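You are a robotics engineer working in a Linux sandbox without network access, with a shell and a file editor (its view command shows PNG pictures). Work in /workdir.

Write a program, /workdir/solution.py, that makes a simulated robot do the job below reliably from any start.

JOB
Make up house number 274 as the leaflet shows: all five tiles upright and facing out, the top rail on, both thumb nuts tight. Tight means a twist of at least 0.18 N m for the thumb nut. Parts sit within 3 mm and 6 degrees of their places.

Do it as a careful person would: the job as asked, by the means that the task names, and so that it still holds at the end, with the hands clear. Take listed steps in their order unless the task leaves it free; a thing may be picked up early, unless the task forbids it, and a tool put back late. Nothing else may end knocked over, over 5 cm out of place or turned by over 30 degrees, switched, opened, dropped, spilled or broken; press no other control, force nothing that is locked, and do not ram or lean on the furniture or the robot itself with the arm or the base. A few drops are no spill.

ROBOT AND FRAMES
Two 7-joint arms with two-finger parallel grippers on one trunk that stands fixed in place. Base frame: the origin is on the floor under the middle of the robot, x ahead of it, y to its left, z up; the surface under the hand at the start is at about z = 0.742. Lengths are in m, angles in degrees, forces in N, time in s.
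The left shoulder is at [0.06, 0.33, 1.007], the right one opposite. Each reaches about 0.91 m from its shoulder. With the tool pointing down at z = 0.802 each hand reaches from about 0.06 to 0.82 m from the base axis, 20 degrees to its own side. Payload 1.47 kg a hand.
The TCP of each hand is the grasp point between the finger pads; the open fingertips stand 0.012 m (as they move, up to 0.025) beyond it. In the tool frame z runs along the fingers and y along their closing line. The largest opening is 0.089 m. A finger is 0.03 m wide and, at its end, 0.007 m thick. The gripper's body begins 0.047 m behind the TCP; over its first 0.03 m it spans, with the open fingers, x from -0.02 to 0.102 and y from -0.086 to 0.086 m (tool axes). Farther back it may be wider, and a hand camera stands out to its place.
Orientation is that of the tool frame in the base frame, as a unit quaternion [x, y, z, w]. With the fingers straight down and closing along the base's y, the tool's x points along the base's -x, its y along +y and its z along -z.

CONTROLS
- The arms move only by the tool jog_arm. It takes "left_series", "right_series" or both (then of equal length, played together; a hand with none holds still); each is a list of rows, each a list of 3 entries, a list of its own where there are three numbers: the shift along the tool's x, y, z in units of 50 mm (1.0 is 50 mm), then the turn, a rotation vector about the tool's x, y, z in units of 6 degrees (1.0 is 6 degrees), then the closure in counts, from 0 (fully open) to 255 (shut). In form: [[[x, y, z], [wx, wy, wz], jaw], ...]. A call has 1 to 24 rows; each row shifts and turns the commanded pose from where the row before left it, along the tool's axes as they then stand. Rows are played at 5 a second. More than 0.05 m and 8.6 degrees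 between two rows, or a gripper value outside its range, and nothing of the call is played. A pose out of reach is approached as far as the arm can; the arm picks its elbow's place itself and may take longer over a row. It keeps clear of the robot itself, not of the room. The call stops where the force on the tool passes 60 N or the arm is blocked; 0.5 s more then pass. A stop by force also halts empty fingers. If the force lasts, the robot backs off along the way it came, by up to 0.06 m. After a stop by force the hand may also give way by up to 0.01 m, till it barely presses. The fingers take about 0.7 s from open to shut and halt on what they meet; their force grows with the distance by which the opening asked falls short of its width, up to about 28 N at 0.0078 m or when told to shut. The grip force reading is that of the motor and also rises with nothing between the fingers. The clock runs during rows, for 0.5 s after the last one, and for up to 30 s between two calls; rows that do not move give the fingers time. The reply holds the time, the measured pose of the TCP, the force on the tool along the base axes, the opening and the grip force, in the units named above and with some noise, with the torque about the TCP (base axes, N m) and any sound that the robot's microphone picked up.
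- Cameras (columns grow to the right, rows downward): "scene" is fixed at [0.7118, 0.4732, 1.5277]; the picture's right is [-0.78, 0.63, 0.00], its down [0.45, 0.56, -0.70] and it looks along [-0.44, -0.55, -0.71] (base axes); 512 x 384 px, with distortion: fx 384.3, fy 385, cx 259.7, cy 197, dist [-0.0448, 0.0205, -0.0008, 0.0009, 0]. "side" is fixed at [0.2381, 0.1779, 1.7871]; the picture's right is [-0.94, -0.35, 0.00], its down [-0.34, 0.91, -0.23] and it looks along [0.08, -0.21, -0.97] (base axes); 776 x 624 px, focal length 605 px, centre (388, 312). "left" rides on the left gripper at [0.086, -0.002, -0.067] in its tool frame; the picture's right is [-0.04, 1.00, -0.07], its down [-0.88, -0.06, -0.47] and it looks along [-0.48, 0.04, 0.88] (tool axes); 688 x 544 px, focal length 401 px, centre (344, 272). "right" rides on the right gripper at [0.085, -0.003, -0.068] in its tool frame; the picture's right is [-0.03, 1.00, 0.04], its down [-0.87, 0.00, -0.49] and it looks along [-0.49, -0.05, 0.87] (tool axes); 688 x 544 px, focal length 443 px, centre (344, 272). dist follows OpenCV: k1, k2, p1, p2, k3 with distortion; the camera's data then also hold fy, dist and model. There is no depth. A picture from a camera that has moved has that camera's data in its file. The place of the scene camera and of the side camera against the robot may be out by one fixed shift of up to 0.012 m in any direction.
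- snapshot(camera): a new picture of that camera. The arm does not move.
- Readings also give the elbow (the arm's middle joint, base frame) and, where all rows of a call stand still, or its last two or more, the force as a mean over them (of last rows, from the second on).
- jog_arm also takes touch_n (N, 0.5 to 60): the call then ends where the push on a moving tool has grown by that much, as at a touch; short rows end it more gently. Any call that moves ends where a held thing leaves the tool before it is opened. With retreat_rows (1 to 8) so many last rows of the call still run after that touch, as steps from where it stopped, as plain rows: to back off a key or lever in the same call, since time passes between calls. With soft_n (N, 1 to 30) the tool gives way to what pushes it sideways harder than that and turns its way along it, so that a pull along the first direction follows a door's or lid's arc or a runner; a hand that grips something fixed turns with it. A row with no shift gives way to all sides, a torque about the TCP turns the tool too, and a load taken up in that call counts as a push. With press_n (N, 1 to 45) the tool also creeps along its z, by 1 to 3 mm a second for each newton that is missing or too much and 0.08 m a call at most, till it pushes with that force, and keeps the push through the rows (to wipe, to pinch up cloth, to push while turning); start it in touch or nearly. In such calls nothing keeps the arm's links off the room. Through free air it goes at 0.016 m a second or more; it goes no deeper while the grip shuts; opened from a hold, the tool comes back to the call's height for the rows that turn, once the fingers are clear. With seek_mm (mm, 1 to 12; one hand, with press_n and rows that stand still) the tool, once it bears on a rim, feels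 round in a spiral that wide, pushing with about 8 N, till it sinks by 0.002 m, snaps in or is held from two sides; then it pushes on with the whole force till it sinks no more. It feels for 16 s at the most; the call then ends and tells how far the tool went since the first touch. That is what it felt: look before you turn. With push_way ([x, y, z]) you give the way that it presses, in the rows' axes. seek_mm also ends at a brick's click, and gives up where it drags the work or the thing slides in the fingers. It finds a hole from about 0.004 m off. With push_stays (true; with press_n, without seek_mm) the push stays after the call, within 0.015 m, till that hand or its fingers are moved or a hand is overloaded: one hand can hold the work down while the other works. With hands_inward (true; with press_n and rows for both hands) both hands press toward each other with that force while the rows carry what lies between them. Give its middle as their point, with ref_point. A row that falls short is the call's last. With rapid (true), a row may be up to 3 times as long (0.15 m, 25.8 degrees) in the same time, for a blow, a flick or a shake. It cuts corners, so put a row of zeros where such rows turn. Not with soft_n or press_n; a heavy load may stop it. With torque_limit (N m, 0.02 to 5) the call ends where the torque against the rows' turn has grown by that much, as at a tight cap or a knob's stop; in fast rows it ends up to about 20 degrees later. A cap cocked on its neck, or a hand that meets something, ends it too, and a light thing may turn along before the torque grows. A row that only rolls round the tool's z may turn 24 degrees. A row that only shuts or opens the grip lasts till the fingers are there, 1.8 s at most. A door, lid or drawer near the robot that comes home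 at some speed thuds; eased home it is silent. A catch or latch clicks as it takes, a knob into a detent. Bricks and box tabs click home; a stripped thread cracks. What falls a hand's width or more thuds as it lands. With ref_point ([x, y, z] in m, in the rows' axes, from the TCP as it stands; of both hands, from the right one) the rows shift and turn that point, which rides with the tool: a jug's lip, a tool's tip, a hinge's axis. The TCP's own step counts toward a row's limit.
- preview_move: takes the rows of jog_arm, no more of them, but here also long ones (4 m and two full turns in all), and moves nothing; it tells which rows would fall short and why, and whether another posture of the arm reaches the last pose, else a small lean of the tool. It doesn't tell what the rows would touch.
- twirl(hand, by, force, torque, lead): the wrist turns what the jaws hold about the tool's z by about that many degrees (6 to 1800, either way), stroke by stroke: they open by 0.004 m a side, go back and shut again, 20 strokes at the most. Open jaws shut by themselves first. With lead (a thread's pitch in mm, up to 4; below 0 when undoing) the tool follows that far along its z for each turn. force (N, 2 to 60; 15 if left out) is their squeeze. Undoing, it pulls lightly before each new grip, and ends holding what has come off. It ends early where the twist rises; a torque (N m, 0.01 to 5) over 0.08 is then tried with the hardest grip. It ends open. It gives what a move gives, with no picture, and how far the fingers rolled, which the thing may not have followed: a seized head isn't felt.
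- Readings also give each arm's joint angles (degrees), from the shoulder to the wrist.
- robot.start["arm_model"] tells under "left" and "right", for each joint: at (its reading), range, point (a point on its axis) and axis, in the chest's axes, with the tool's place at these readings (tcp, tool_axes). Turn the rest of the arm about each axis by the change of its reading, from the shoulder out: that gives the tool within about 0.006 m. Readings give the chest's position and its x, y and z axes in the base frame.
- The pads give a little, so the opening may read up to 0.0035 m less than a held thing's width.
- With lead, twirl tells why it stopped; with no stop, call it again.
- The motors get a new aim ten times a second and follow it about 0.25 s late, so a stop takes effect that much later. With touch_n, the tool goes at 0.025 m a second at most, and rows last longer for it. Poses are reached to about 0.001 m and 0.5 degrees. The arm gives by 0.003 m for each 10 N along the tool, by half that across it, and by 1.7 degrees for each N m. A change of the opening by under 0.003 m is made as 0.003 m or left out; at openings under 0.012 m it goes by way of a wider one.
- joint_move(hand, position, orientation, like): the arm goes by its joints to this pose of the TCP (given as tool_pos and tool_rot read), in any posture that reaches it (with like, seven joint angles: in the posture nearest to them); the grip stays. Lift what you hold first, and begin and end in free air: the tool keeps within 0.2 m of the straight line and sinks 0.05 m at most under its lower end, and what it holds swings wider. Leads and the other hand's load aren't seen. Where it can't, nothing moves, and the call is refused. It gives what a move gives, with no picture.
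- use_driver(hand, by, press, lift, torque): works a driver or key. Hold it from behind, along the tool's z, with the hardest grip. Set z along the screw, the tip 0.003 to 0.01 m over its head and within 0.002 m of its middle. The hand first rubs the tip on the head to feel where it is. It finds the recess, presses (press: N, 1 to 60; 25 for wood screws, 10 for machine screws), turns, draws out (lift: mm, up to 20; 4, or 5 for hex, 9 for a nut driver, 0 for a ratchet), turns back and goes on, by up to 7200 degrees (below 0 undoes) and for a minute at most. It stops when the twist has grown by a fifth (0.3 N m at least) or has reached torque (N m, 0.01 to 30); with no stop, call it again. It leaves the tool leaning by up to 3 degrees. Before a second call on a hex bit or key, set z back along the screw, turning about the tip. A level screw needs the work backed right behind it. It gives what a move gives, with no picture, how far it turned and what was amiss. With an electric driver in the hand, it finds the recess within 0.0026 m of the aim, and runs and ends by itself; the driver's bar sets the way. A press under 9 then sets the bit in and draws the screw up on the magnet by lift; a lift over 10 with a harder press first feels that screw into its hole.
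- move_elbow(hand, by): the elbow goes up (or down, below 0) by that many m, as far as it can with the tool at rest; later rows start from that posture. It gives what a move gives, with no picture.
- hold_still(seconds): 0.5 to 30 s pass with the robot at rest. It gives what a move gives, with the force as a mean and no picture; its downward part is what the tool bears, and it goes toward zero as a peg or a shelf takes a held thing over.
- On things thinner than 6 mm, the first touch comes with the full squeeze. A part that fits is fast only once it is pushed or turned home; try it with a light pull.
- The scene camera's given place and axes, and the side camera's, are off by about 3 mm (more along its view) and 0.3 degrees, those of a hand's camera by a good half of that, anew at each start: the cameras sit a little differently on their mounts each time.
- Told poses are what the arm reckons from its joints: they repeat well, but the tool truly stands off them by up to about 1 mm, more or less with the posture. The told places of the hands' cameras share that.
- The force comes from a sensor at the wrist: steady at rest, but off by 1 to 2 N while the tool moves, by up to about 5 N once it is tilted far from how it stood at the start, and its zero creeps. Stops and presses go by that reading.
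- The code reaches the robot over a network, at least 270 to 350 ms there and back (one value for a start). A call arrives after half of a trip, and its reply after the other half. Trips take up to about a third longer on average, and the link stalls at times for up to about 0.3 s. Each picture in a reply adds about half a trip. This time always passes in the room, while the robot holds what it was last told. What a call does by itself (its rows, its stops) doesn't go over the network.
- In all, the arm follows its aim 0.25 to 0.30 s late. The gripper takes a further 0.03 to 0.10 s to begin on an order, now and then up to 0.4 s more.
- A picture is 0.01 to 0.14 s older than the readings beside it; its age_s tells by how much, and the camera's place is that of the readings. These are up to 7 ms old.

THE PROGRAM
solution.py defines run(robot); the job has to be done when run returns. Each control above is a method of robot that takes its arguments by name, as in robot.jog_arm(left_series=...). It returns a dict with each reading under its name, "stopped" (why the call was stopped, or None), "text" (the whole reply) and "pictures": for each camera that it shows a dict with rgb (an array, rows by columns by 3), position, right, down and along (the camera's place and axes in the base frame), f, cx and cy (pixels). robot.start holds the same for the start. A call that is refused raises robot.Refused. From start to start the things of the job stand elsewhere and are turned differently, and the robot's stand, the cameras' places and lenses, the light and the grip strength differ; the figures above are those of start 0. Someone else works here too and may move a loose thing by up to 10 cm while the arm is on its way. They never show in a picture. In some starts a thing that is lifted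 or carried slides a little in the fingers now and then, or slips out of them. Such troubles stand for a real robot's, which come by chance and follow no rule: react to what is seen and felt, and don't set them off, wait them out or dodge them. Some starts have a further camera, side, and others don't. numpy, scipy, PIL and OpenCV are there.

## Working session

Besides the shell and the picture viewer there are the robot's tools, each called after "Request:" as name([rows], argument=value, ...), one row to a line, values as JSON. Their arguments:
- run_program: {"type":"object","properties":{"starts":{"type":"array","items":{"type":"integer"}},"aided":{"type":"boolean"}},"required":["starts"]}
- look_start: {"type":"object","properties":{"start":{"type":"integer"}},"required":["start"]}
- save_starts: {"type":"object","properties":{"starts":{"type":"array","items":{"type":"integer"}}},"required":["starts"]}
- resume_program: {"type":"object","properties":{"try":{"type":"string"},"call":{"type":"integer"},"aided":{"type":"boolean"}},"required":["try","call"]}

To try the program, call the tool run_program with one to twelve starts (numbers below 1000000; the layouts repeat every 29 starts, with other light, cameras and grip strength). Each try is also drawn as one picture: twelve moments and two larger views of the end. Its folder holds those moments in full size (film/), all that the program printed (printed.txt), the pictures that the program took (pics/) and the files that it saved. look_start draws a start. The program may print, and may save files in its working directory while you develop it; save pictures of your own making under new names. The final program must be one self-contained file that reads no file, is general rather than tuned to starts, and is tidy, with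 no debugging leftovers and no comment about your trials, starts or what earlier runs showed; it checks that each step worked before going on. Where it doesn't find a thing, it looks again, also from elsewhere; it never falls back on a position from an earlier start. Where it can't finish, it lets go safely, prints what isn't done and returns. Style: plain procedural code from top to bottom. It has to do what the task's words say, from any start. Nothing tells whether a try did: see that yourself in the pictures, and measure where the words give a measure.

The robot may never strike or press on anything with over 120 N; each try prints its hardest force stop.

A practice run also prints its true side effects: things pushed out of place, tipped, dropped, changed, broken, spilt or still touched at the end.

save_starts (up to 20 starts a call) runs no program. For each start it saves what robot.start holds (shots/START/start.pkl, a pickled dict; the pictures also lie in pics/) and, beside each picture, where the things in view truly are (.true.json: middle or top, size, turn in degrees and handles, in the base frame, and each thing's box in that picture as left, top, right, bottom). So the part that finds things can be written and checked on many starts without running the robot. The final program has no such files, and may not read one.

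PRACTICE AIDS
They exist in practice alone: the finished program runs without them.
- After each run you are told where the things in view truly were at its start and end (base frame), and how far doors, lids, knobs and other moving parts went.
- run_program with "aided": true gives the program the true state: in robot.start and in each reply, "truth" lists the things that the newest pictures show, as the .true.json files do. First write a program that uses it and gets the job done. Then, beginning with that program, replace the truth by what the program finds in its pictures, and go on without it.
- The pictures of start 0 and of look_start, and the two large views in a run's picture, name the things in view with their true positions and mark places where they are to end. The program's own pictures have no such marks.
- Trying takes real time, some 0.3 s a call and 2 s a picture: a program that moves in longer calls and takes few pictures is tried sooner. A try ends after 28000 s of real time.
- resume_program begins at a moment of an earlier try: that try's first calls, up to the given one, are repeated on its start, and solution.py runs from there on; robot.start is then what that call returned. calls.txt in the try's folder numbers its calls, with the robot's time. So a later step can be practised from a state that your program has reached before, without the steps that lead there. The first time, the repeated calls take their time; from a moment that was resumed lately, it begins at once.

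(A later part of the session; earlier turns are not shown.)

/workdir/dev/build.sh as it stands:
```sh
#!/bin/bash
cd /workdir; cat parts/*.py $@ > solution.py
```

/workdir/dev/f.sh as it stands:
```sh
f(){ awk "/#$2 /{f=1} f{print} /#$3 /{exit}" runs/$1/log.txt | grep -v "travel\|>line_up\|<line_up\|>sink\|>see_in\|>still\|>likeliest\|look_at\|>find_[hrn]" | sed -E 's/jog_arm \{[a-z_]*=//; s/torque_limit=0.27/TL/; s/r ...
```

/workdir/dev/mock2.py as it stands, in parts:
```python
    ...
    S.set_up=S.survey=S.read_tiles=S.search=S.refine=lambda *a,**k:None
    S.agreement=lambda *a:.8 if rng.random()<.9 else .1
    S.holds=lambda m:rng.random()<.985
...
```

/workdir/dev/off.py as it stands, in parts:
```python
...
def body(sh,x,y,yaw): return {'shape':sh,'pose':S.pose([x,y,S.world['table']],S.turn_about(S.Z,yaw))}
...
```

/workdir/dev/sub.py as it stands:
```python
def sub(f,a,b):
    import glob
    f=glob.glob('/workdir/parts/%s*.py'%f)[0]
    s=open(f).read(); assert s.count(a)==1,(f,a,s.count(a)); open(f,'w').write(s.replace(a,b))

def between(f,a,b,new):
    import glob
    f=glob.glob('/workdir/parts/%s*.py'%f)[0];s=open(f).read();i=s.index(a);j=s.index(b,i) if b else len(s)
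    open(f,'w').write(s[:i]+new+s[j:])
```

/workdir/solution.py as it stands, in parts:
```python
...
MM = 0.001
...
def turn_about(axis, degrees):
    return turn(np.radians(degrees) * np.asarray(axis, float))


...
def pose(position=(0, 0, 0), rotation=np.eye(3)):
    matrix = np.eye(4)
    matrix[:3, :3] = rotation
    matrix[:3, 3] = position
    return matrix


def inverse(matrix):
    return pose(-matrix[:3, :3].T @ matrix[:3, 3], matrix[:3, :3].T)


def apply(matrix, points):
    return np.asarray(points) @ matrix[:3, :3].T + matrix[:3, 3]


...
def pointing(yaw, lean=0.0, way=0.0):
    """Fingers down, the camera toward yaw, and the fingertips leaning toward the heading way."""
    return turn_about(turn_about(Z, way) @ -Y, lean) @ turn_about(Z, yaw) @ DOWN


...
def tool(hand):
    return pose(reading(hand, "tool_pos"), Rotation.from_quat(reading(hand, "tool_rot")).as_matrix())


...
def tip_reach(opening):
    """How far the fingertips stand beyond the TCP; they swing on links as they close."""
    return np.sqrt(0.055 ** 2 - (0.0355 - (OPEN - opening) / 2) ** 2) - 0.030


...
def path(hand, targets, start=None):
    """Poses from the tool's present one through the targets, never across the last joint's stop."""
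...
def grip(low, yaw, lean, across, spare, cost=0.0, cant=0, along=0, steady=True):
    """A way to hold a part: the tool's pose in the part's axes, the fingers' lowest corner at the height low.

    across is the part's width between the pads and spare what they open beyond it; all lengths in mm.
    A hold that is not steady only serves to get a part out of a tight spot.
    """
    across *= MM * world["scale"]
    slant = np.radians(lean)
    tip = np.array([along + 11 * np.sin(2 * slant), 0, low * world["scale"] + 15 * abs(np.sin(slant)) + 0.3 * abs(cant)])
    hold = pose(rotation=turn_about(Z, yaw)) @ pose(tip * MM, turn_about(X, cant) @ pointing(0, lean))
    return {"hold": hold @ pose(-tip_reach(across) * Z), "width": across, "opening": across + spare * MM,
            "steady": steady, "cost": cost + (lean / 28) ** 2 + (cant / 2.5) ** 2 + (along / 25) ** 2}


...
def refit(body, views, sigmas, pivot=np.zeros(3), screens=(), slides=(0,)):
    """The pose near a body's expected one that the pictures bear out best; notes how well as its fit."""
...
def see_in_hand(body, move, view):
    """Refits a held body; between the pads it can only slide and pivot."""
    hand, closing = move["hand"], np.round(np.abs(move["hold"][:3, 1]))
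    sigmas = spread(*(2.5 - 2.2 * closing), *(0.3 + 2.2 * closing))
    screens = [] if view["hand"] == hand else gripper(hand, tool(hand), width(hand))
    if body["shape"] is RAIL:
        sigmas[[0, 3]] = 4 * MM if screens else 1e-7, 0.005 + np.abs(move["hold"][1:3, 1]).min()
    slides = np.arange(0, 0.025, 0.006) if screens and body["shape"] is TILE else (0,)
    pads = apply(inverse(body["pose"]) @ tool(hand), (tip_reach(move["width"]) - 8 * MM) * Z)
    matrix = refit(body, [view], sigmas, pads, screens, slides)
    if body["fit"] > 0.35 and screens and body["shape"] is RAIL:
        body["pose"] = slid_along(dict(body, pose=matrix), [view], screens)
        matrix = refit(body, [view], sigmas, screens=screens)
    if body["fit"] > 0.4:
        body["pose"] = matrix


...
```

View /workdir/pics/m.png

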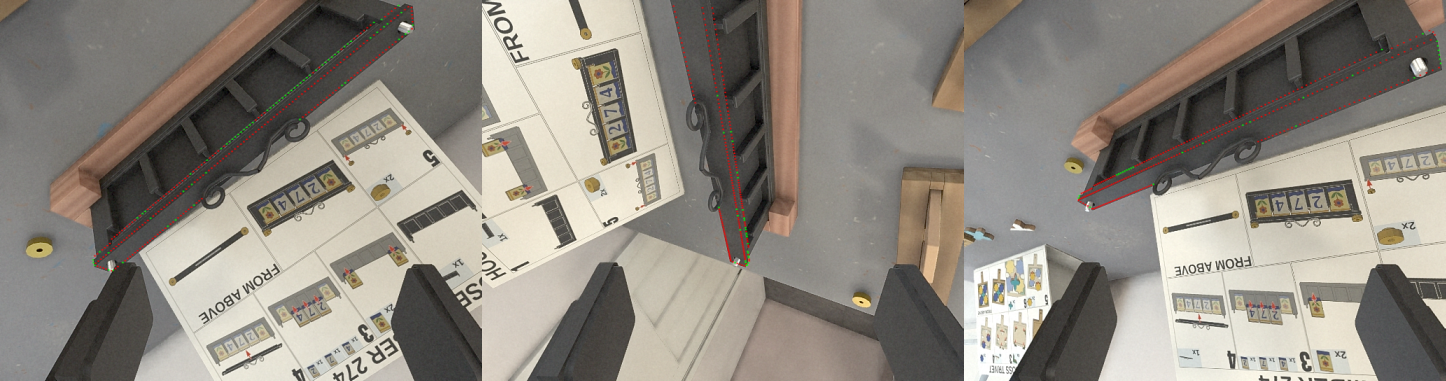

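```bash
cd /workdir; source dev/f.sh; f 034_start0 83 89 170 | grep -v "^>"; echo; f 034_start0 121 129 170| grep -v "^>"; echo; f 034_start0 165 178 150| grep -v "^>"; echo; f 034_start28 33 40 170| grep -v "^>"; echo; f 034_start11 119 132 150 | grep -v "^>"
```

```text
#83 7 touch_n=6} <421.7 -206.3 774.6 y-93.3 t15.2@86> w20.7 F [1.5, -1.0, 2.6] T [0.03, 0.09, 0.02] 
#84 snapshot {camera=right} 
<still_there True RAIL<424.1 -132.8 753.6 y-93.4 t89.7@-3> fit0.73
#85 1} <423.7 -205.1 774.1 y-93.3 t15.2@86> w20.3 F [0.8, -0.4, 0.9] T [0.0, 0.12, 0.04] 
<reach_for True RAIL<424.1 -132.8 753.6 y-93.4 t89.7@-3> fit0.73
#86 2} <424.3 -205.1 774.7 y-93.3 t15.2@86> w12.9 F [1.0, -1.0, 2.5] T [0.05, 0.04, -0.02] 
#87 4} <423.6 -205.5 810.3 y-93.4 t14.9@86> w12.9 F [0.9, -0.5, -1.9] T [-0.15, 0.13, 0.04] 
<take True RAIL<422.2 -133.3 788.7 y-93.5 t89.7@-3> fit0.73
<plan {hold=<0.0 0.0 27.1 y0.0 t0.0@0> width=0.02143 opening=0.04543 steady=True cost=14.17 hand=left index=174 start=<436.8 26.8 935.3 y-10.7 t45.0@90> goal=<502.0 -138.
#88 23} <424.0 -205.8 814.4 y-93.4 t15.2@86> w0.0 F [0.8, -0.4, 0.4] T [0.04, 0.12, 0.05] stopped in row 1: the held thing left the tool; 
<meet False RAIL<422.6 -133.4 793.2 y-93.5 t89.8@-3> fit0.73
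<take False RAIL<422.6 -133.4 793.2 y-93.5 t89.8@-3> fit0.73
#89 2} <277.6 478.9 1117.7 y20.1 t0.1@-169> w45.6 F [-0.2, 0.0, 0.1] T [0.0, -0.04, 0.0] 

#121 24} <323.1 -367.7 1117.9 y37.4 t5.0@30> w88.9 F [0.4, 0.3, -0.2] T [-0.05, 0.05, 0.01] 
#122 11} <280.9 -481.7 1117.8 y-19.9 t0.3@-163> w88.9 F [0.4, 0.4, -0.2] T [-0.06, 0.06, 0.01] 
#123 move_elbow {hand=right by=0.2} <281.0 -481.6 1117.4 y-19.9 t0.3@-163> w88.9 F [0.5, 0.3, 0.1] T [-0.04, 0.07, 0.01] right hand out of reach, approached as far as the
#124 joint_move {hand=right position=[0.28, -0.4799, 1.117] like=[-20, -42, 0, 126, 0, 95..7] orientation=[0.9848, -0.1736, 0, 0]} <280.4 -480.1 1117.4 y-20.0 t0.3@-100> 
#125 23} <423.9 -207.4 829.1 y-92.8 t15.0@86> w20.7 F [1.4, -0.2, 0.6] T [0.01, 0.18, 0.06] 
#126 snapshot {camera=right} 
<still_there True RAIL<422.0 -134.2 753.5 y-93.2 t89.8@-3> fit0.58
#127 5 touch_n=6} <423.4 -207.7 807.6 y-92.9 t15.0@86> w20.7 F [0.8, -0.2, 0.4] T [0.01, 0.11, 0.04] 
#128 snapshot {camera=right} 
<still_there False RAIL<422.0 -134.2 753.5 y-93.2 t89.8@-3> fit0.41
<reach_for False RAIL<422.0 -134.2 753.5 y-93.2 t89.8@-3> fit0.41
<take False RAIL<422.0 -134.2 753.5 y-93.2 t89.8@-3> fit0.41
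#129 2} <423.4 -207.7 807.7 y-92.9 t15.0@86> w20.7 F [0.8, -0.2, 0.3] T [0.01, 0.1, 0.03] 

#165 1} <409.0 36.0 774.2 y87.2 t14.8@-92> w20.7 F [-0.1, 0.2, 0.5] T [0.0, 0.05, -0.01] 
#166 1} <409.1 36.1 774.3 y87.2 t14.7@-92> w20.7 F [-0.2, 0.2, 0.5] T [-0.01, 0.05, -0.01] 
<reach_for True RAIL<400.5 -36.3 753.5 y87.3 t90.0@-2> fit0.41
#167 2} <409.2 36.2 774.3 y87.2 t14.7@-92> w12.9 F [0.9, 0.3, 0.1] T [-0.05, 0.04, -0.07] 
#168 4} <409.2 36.0 808.5 y87.2 t14.6@-92> w12.9 F [0.2, 0.2, -2.8] T [0.2, 0.02, -0.01] 
<take True RAIL<400.0 -36.4 787.6 y87.3 t90.0@-2> fit0.41
<plan {hold=<0.0 0.0 27.1 y0.0 t0.0@0> width=0.02143 opening=0.04543 steady=True cost=14.07 hand=right index=175 start=<436.8 26.8 935.3 y10.7 t45.0@-
#169 15} <501.7 49.5 966.6 y0.1 t45.2@-89> w12.9 F [0.8, 0.1, -2.1] T [0.18, -0.13, -0.07] 
#170 19} <437.1 -63.2 1026.2 y10.7 t45.0@89> w45.2 F [1.7, -0.6, 0.9] T [-0.06, 0.18, 0.19] 
#171 21 touch_n=6} <436.7 8.0 955.4 y10.7 t45.0@89> w45.2 F [1.7, -0.7, 0.7] T [-0.02, 0.18, 0.19] 
<meet True RAIL<436.2 25.9 934.9 y10.8 t44.9@-89> fit0.41
#172 2} <436.9 7.5 955.6 y10.5 t45.2@89> w21.5 F [2.0, -1.3, 0.7] T [0.18, 0.2, 0.19] 
#173 2} <501.6 49.8 967.6 y0.0 t45.0@-89> w19.9 F [1.0, 0.1, 1.2] T [0.12, 0.09, -0.1] 
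#174 7} <500.6 105.4 1023.5 y0.0 t45.0@-89> w19.9 F [0.6, -0.3, 1.3] T [0.17, 0.05, -0.08] 
#175 18} <281.1 480.2 1117.9 y20.0 t0.3@36> w19.9 F [0.2, 0.0, -0.2] T [0.0, 0.02, 0.0] 
#176 move_elbow {hand=left by=0.2} <281.1 479.8 1118.1 y20.0 t0.3@73> w19.9 F [0.2, -0.1, 0.1] T [0.0, 0.03, 0.0] left hand out of reach, approached a
<take True RAIL<436.1 26.7 935.2 y10.9 t44.7@-89> fit0.41
#177 14} <502.8 -123.2 920.2 y86.2 t0.4@114> w21.5 F [0.7, 0.2, -1.0] T [-0.02, 0.11, 0.01] 
#178 snapshot {camera=right} 

#33 1} <703.4 -79.6 767.1 y89.3 t45.4@71> w28.7 F [0.6, -1.7, -0.1] T [0.2, -0.02, 0.1] 
<reach_for True RAIL<713.4 -48.9 735.1 y80.6 t0.0@-34> fit0.80
#34 2} <704.3 -80.0 767.5 y89.3 t45.4@71> w21.3 F [0.4, -1.3, 0.4] T [0.18, -0.02, 0.07] 
#35 4} <704.1 -79.4 802.8 y89.4 t45.4@71> w21.3 F [0.4, -1.9, -1.8] T [0.18, -0.01, 0.08] 
<take True RAIL<712.0 -48.1 770.2 y80.7 t0.0@119> fit0.80
DEV side 7.836 {hold=<72.9 -20.9 5.6 y15.0 t90.0@105> width=0.0111 opening=0.0201 steady=False cost=8.581 hand=left start=<680.1 17.1 916.5 y114.5 t54.1@-172> goal=<732.6
#36 18} <702.9 -79.3 920.3 y89.6 t45.4@71> w0.0 F [0.6, -1.8, 0.1] T [0.2, -0.01, 0.08] stopped in row 4: the held thing left the tool; 
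<meet False RAIL<710.7 -48.0 887.7 y80.9 t0.1@146> fit0.80
<take False RAIL<710.7 -48.0 887.7 y80.9 t0.1@146> fit0.80
<plan {hold=<51.0 -9.8 35.2 y6.2 t28.1@123> width=0.02019 opening=0.02619 steady=False cost=152 hand=left index=590 start=<685.9 117.9 916.5 y114.8 t18.5@148> goal=<719.8
#37 8} <687.6 93.8 955.9 y129.7 t33.2@89> w0.0 F [0.1, -0.6, 0.2] T [0.08, -0.03, 0.0] 
#38 22} <662.9 226.8 1020.6 y118.7 t33.8@-90> w25.5 F [0.0, 0.1, 0.9] T [0.06, 0.01, 0.0] 
#39 21 touch_n=6} <662.8 170.2 937.4 y118.6 t33.8@-90> w25.5 F [0.2, -0.4, 1.0] T [0.14, 0.02, 0.0] 
<meet True RAIL<685.8 117.5 916.3 y114.7 t18.7@148> fit0.80
#40 2} <662.4 169.9 937.3 y118.6 t33.8@-90> w0.0 F [-0.1, -0.1, 0.7] T [0.06, 0.0, 0.01] 

#119 7 touch_n=6} <425.8 11.1 772.3 y86.6 t14.8@-93> w19.6 F [0.3, 0.1, 0.4] T [-0.02, 0.05, -0.01] 
#120 snapshot {camera=right} 
<still_there True RAIL<426.2 -61.9 751.5 y86.7 t89.9@176> fit0.62
#121 1} <425.7 11.3 772.4 y86.6 t14.8@-93> w19.6 F [0.2, 0.2, 0.2] T [-0.04, 0.04, 0.0] 
<reach_for True RAIL<426.2 -61.9 751.5 y86.7 t89.9@176> fit0.62
#122 2} <425.0 10.6 772.3 y86.6 t14.8@-93> w11.5 F [0.0, 0.3, 0.3] T [-0.08, 0.07, -0.03] 
#123 4} <425.4 10.8 807.6 y86.8 t14.7@-94> w11.5 F [0.1, 0.2, -1.0] T [0.05, 0.02, -0.01] 
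<take True RAIL<426.6 -61.7 786.7 y86.8 t89.6@176> fit0.62
<plan {hold=<0.0 0.0 26.9 y0.0 t0.0@0> width=0.01947 opening=0.04347 steady=True cost=14.01 hand=left index=174 start=<390.3 -12.1 916.9 y-10.7 t45.0@
#124 24} <455.7 -37.0 977.0 y0.1 t45.2@90> w11.5 F [-0.3, 0.2, -0.1] T [-0.17, -0.13, -0.02] 
#125 2} <455.6 -37.0 947.6 y-0.3 t45.1@89> w11.5 F [-0.4, 0.2, -0.3] T [-0.15, -0.13, -0.04] 
#126 18} <390.5 75.0 1006.1 y-11.0 t44.9@-90> w43.7 F [-0.1, -0.2, -1.8] T [-0.17, 0.01, 0.01] 
#127 20 touch_n=6} <390.8 3.7 935.2 y-11.0 t44.8@-90> w43.7 F [0.3, 0.0, -2.0] T [-0.21, 0.06, -0.04] 
<meet True RAIL<391.2 -13.2 916.2 y-10.8 t44.8@89> fit0.62
#128 2} <391.2 4.6 934.6 y-11.1 t44.7@-90> w19.9 F [0.4, 2.4, -1.7] T [-0.11, -0.08, -0.05] 
#129 2} <455.6 -36.8 947.8 y0.1 t45.1@90> w18.8 F [-0.4, 0.3, 1.0] T [-0.11, -0.05, -0.04] 
#130 7} <456.5 -93.8 1003.6 y0.1 t45.1@89> w18.8 F [-0.3, 0.1, 0.9] T [-0.09, -0.04, -0.03] 
#131 18} <281.4 -482.6 1115.2 y-19.8 t0.3@106> w18.8 F [0.2, 0.1, 0.7] T [-0.02, 0.03, 0.01] 
<take True RAIL<390.9 -14.1 916.7 y-9.9 t45.1@90> fit0.62
#132 18} <512.5 -84.1 905.9 y-94.2 t0.6@31> w19.6 F [0.5, 0.3, -0.8] T [-0.04, 0.09, 0.0] 
```

```bash
cd /workdir; source dev/f.sh; g(){ f $1 $2 $3 150 | grep -v "^>\|snapshot" | sed -E 's/push_way=\[[^]]*\]//'; }; g 034_start28 90 116; echo; g 034_start28 135 160; echo; g 033_start434 224 234
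```

```text
<see_in_hand None RAIL<614.8 8.1 941.1 y-20.4 t8.8@11> fit0.71
#91 16} <279.6 480.1 1115.4 y20.1 t0.3@-124> w88.9 F [0.0, -0.2, 0.1] T [0.02, 0.01, 0.0] 
<show None RAIL<614.8 8.1 941.0 y-20.4 t8.8@11> fit0.71
#92 24} <795.9 -74.6 924.6 y91.7 t53.2@82> w20.3 F [0.3, -1.9, -1.4] T [0.09, -0.04, 0.05] 
#93 1} <804.2 -75.3 910.5 y92.0 t53.2@82> w20.3 F [0.2, -2.2, 0.0] T [0.04, -0.05, 0.0] 
<see_in_hand None RAIL<807.5 -43.4 880.6 y86.0 t5.0@57> fit0.71
#95 2} <803.7 -74.6 896.4 y96.5 t57.6@82> w20.3 F [0.5, -2.2, -0.8] T [0.03, -0.01, 0.07] 
#96 1} <803.7 -74.8 896.0 y96.4 t57.5@81> w20.3 F [0.6, -2.4, -0.7] T [0.05, -0.01, 0.08] 
<see_in_hand None RAIL<808.6 -40.6 868.5 y86.4 t1.9@-167> fit0.74
#98 1} <804.6 -74.3 888.5 y93.3 t56.5@83> w20.3 F [0.2, -2.0, -0.7] T [0.03, -0.04, 0.03] 
#99 1} <804.5 -74.3 888.5 y93.4 t56.5@83> w20.3 F [0.3, -2.0, -0.8] T [0.04, -0.03, 0.04] 
#100 9 touch_n=4} <804.2 -74.6 871.6 y93.4 t56.5@83> w20.3 F [0.5, -3.2, -0.5] T [-0.02, -0.02, 0.07] 
<sink 0.006652 RAIL<807.8 -40.8 843.5 y86.8 t0.4@47> fit0.74
#101 12 press_n=8  soft_n=2} <804.3 -74.7 869.1 y93.6 t56.7@83> w20.3 F [-1.0, -2.9, 6.8] T [0.0, 0.04, -0.01] 
#102 14 soft_n=2} <803.5 -73.7 904.1 y93.6 t56.6@83> w20.3 F [0.2, -2.2, -0.8] T [0.06, -0.04, 0.02] 
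<set_rail None RAIL<807.1 -39.8 876.0 y86.8 t0.3@50> fit0.74
#103 24} <535.6 -47.5 978.0 y-8.8 t43.8@-27> w20.3 F [0.6, -0.9, -0.3] T [0.19, 0.2, 0.05] 
#104 5} <589.9 22.2 977.3 y-11.4 t45.7@-28> w19.9 F [0.8, -1.0, -0.3] T [0.2, 0.21, 0.05] 
#105 16} <582.6 188.9 1108.1 y90.0 t30.1@-90> w88.9 F [0.0, 0.1, 0.7] T [0.04, 0.01, 0.0] 
<see_in_hand None RAIL<613.9 6.5 936.1 y-22.7 t17.4@3> fit0.81
#107 16} <279.9 480.1 1115.6 y20.1 t0.3@-106> w88.9 F [0.3, -0.3, 0.1] T [0.04, 0.05, -0.01] 
<show None RAIL<613.7 6.7 936.0 y-22.7 t17.4@3> fit0.81
#108 24} <778.6 -80.7 958.8 y89.6 t60.7@85> w19.9 F [0.5, -2.5, -0.5] T [0.01, -0.03, 0.06] 
#109 2} <798.9 -79.9 916.3 y89.5 t60.7@85> w19.9 F [0.5, -3.0, -0.3] T [0.01, -0.03, 0.04] right hand out of reach, approached as far as the arm can: 
<set_rail None RAIL<802.2 -42.0 884.3 y86.6 t0.1@95> fit0.81
#110 24} <534.8 -47.2 978.2 y-8.7 t43.9@-26> w19.9 F [0.9, -0.9, -0.6] T [0.18, 0.22, 0.03] 
#111 5} <589.0 22.3 976.8 y-11.0 t45.5@-28> w19.9 F [0.7, -0.9, 0.1] T [0.21, 0.24, 0.04] 
#112 16} <582.6 189.6 1107.2 y90.2 t30.0@-89> w88.9 F [0.1, -0.2, 0.4] T [0.05, 0.03, -0.01] 
<see_in_hand None RAIL<612.9 6.1 936.7 y-22.5 t18.0@5> fit0.82
#114 16} <279.6 480.3 1115.5 y20.1 t0.2@-34> w88.9 F [0.3, -0.2, 0.2] T [0.04, 0.05, 0.0] 
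<show None RAIL<612.6 6.3 936.3 y-22.5 t18.0@5> fit0.82
#115 24} <777.6 -80.2 959.4 y89.5 t61.0@86> w19.9 F [0.3, -1.9, -1.0] T [0.03, -0.06, 0.02] 
#116 2} <796.5 -79.4 921.3 y88.9 t61.0@86> w19.9 F [-0.2, -2.7, -0.9] T [0.07, -0.08, -0.04] right hand out of reach, approached as far as the arm can

#135 10} <799.0 -97.7 909.6 y96.3 t45.1@77> w20.6 F [-1.8, -1.4, -1.4] T [0.06, 0.17, 0.57] 
<see_in_hand None RAIL<804.9 -45.2 868.8 y88.3 t10.2@107> fit0.74
#137 2} <804.1 -99.4 904.5 y91.9 t54.4@79> w20.3 F [0.4, -1.9, -1.1] T [0.06, -0.02, 0.08] 
#138 1} <802.2 -99.4 901.2 y91.7 t54.3@79> w20.3 F [0.4, -2.1, -0.9] T [0.03, -0.01, 0.07] 
<see_in_hand None RAIL<809.6 -40.9 869.1 y85.7 t1.4@179> fit0.78
#140 1} <802.9 -99.7 893.4 y90.5 t54.0@81> w20.3 F [0.6, -2.1, -1.8] T [0.11, -0.02, 0.07] 
#141 1} <803.0 -99.8 893.8 y90.6 t54.2@81> w20.3 F [0.3, -2.1, -1.1] T [0.05, -0.03, 0.05] 
#142 10 touch_n=4} <802.3 -99.7 875.8 y90.6 t54.0@80> w19.9 F [0.9, -2.5, -0.3] T [0.16, -0.04, 0.12] 
<sink 0.006752 RAIL<808.1 -41.1 843.6 y86.5 t0.0@0> fit0.78
#143 12 press_n=8  soft_n=2} <803.3 -100.0 875.4 y91.1 t54.1@80> w19.9 F [-0.5, -3.7, 7.2] T [0.1, 0.04, 0.08] 
#144 14 soft_n=2} <801.9 -99.3 907.6 y90.4 t53.6@80> w19.9 F [0.4, -2.3, -0.9] T [0.04, -0.01, 0.06] 
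<set_rail None RAIL<807.8 -41.0 875.0 y86.4 t0.4@77> fit0.78
#145 24} <531.1 -47.5 978.0 y-11.5 t45.5@-28> w19.9 F [0.8, -0.9, 0.0] T [0.22, 0.27, 0.05] 
#146 4} <589.0 21.0 978.0 y-11.3 t45.6@-28> w19.9 F [0.9, -1.4, -1.0] T [0.22, 0.23, 0.06] 
#147 16} <583.3 190.8 1108.1 y90.2 t29.8@-89> w88.9 F [0.1, 0.2, 0.5] T [0.03, 0.03, -0.01] 
<see_in_hand None RAIL<639.9 -2.1 940.3 y-18.8 t8.3@30> fit0.70
#149 16} <279.9 480.0 1114.9 y20.3 t0.3@-79> w88.9 F [0.3, -0.4, 0.2] T [0.06, 0.06, 0.0] 
<show None RAIL<639.8 -2.0 940.3 y-18.8 t8.3@30> fit0.70
#150 24} <713.2 -106.4 978.7 y87.9 t50.5@83> w19.9 F [-0.1, -2.2, -1.7] T [0.15, -0.06, -0.02] 
#151 4} <801.8 -98.5 909.1 y87.7 t50.7@83> w19.9 F [0.4, -1.5, -1.6] T [0.05, -0.02, 0.04] 
<see_in_hand None RAIL<806.8 -39.7 877.0 y87.0 t0.4@-88> fit0.40
#153 1} <802.5 -99.4 903.7 y87.8 t50.6@83> w19.9 F [0.3, -2.0, -1.4] T [0.08, -0.03, 0.04] 
#154 1} <802.8 -99.8 902.9 y87.8 t50.8@83> w19.9 F [0.1, -1.9, -1.3] T [0.07, -0.04, 0.02] 
<see_in_hand None RAIL<808.4 -40.5 872.3 y86.5 t1.9@-100> fit0.42
#156 1} <801.2 -99.8 895.1 y87.9 t49.0@83> w19.9 F [0.2, -1.7, -1.4] T [0.07, -0.03, 0.03] 
#157 1} <802.0 -99.0 895.7 y88.1 t49.2@83> w19.9 F [0.2, -1.8, -1.2] T [0.05, -0.03, 0.03] 
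#158 11 touch_n=4} <801.8 -99.4 875.4 y88.1 t49.5@83> w19.9 F [1.0, -1.9, -0.5] T [0.23, -0.01, 0.09] 
<sink 0.006621 RAIL<806.8 -40.8 843.4 y87.0 t0.6@-105> fit0.42
#159 12 press_n=8  soft_n=2} <802.6 -99.1 870.5 y88.4 t49.5@83> w19.9 F [-0.3, -1.7, 6.9] T [0.11, 0.04, 0.12] 
<set_rail <808.2 -40.8 836.8 y86.7 t0.0@121> RAIL<807.6 -40.5 838.5 y87.1 t0.7@-122> fit0.42
#160 2} <802.5 -99.2 870.5 y88.3 t49.5@83> w26.2 F [0.2, -1.9, 0.6] T [0.12, -0.04, 0.03] 

#224 11} <805.3 -71.8 910.6 y96.0 t45.5@78> w20.4 F [-0.5, -0.3, -1.3] T [-0.1, -0.03, -0.02] 
<see_in_hand None RAIL<811.6 -41.3 875.5 y86.7 t5.1@152> fit0.85
#226 1} <804.3 -72.4 905.3 y94.0 t46.1@80> w20.4 F [-0.4, 0.0, -1.2] T [-0.15, -0.02, -0.03] 
#227 1} <804.4 -72.7 907.4 y94.0 t46.1@80> w20.4 F [-0.3, -0.1, -1.5] T [-0.11, -0.01, -0.01] 
<see_in_hand None RAIL<809.3 -41.8 872.6 y86.8 t3.0@145> fit0.79
#229 2} <803.0 -73.1 903.3 y92.9 t46.6@81> w20.4 F [-0.1, -0.2, -1.5] T [-0.1, 0.0, 0.01] right hand out of reach, approached as far as the arm can: r
#230 1} <804.0 -72.4 898.0 y92.4 t47.0@81> w20.4 F [-1.1, -0.3, -1.4] T [-0.13, -0.07, -0.08] 
#231 11 touch_n=4} <803.4 -71.7 877.0 y92.5 t47.0@81> w20.4 F [-0.2, -0.5, -0.8] T [-0.04, -0.02, 0.0] 
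<sink 0.005715 RAIL<807.9 -40.1 842.8 y86.4 t1.5@158> fit0.79
#232 12 press_n=8  soft_n=2} <803.9 -71.8 870.6 y92.6 t47.1@81> w20.4 F [-2.3, -0.7, 5.4] T [0.01, 0.08, -0.01] 
<set_rail <808.3 -40.9 837.1 y86.7 t0.0@164> RAIL<808.6 -40.1 836.4 y86.3 t1.6@163> fit0.79
#233 2} <803.8 -71.8 870.6 y92.5 t47.0@81> w27.5 F [-0.4, -0.5, 0.6] T [-0.02, -0.03, -0.02] 
#234 4} <799.1 -71.4 904.6 y92.5 t47.0@81> w27.5 F [-0.2, -0.2, -0.1] T [0.02, -0.03, -0.01] 
```

```bash
cd /workdir; python3 - <<'P'
import sys;sys.path.insert(0,'dev')
from sub import sub,between
sub('60','''    hold = pose(rotation=turn_about(Z, yaw)) @ pose(tip * MM, turn_about(X, cant) @ pointing(0, lean))
    return {"hold": hold @ pose(-tip_reach(across) * Z), "width": across, "opening": across + spare * MM,
            "steady": steady, "cost": cost + (lean / 28) ** 2 + (cant / 2.5) ** 2 + (along / 25) ** 2}
''','''    hold = pose(tip * MM, turn_about(X, cant) @ pointing(0, lean)) @ pose(-tip_reach(across) * Z)
    return {"hold": pose(rotation=turn_about(Z, yaw)) @ hold, "width": across, "opening": across + spare * MM,
            "pinch": apply(inverse(hold), np.array([along, 0, low + 6]) * MM), "steady": steady,
            "cost": cost + (lean / 28) ** 2 + (cant / 2.5) ** 2 + (along / 25) ** 2}
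''')
sub('60','''    A hold that is not steady only serves to get a part out of a tight spot.
''','''    A hold that is not steady only serves to get a part out of a tight spot. Its pinch is where the pads bear (tool axes).
''')
sub('62','''    pads = apply(inverse(body["pose"]) @ tool(hand), (tip_reach(move["width"]) - 8 * MM) * Z)
    matrix = refit(body, [view], sigmas, pads, screens, slides)
''','''    matrix = refit(body, [view], sigmas, apply(inverse(body["pose"]) @ tool(hand), move["pinch"]), screens, slides)
''')
s=open('dev/mock2.py').read()
s=s.replace("    S.agreement=lambda","    S.blackness=lambda *a:.9\n    S.agreement=lambda");open('dev/mock2.py','w').write(s)
P
bash dev/build.sh; awk 'length>120' solution.py | wc -l; awk 'length>125' solution.py | wc -l; awk 'length>120{print FILENAME":"FNR": "length}' parts/*.py | tr '\n' ' '
python3 - <<'P'
import ast,re
s=open('/workdir/solution.py').read();t=ast.parse(s)
names=[n.name for n in t.body if isinstance(n,ast.FunctionDef)]+[x.id for n in t.body if isinstance(n,ast.Assign) for tt in n.targets for x in ast.walk(tt) if isinstance(x,ast.Name)]
used={x.id for x in ast.walk(t) if isinstance(x,ast.Name) and isinstance(x.ctx,ast.Load)}
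print('unused',[n for n in names if n not in used], 'dups',[n for n in set(names) if names.count(n)>1])
for f in t.body:
    if isinstance(f,ast.FunctionDef):
        st={x.id for x in ast.walk(f) if isinstance(x,ast.Name) and isinstance(x.ctx,ast.Store)}|{a.arg for a in f.args.args}
        ld={x.id for x in ast.walk(f) if isinstance(x,ast.Name) and isinstance(x.ctx,ast.Load)}
        if st-ld-{'_'} or st&set(names):print(f.name,'unused',st-ld-{'_'},'shadows',st&set(names))
P
```

```text
31
10
parts/30_shapes.py:28: 127 parts/30_shapes.py:64: 134 parts/30_shapes.py:80: 122 parts/30_shapes.py:81: 124 parts/40_vision.py:115: 125 parts/40_vision.py:240: 123 parts/50_find.py:83: 134 parts/50_find.py:89: 123 parts/50_find.py:93: 124 parts/50_find.py:154: 123 parts/57_read.py:65: 121 parts/60_plan.py:7: 122 parts/60_plan.py:11: 121 parts/60_plan.py:45: 127 parts/60_plan.py:56: 129 parts/60_plan.py:71: 122 parts/60_plan.py:79: 123 parts/60_plan.py:133: 123 parts/60_plan.py:146: 123 parts/60_plan.py:173: 128 parts/60_plan.py:208: 124 parts/62_track.py:80: 126 parts/62_track.py:98: 124 parts/62_track.py:117: 121 parts/62_track.py:139: 123 parts/65_handle.py:138: 126 parts/65_handle.py:165: 122 parts/65_handle.py:166: 125 parts/65_handle.py:188: 132 parts/65_handle.py:193: 126 parts/70_job.py:13: 123 unused ['run'] dups []
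nearest_edges unused set() shadows {'line'}
nudge unused set() shadows {'change'}
patches unused set() shadows {'width', 'plan'}
squared unused set() shadows {'line'}
```

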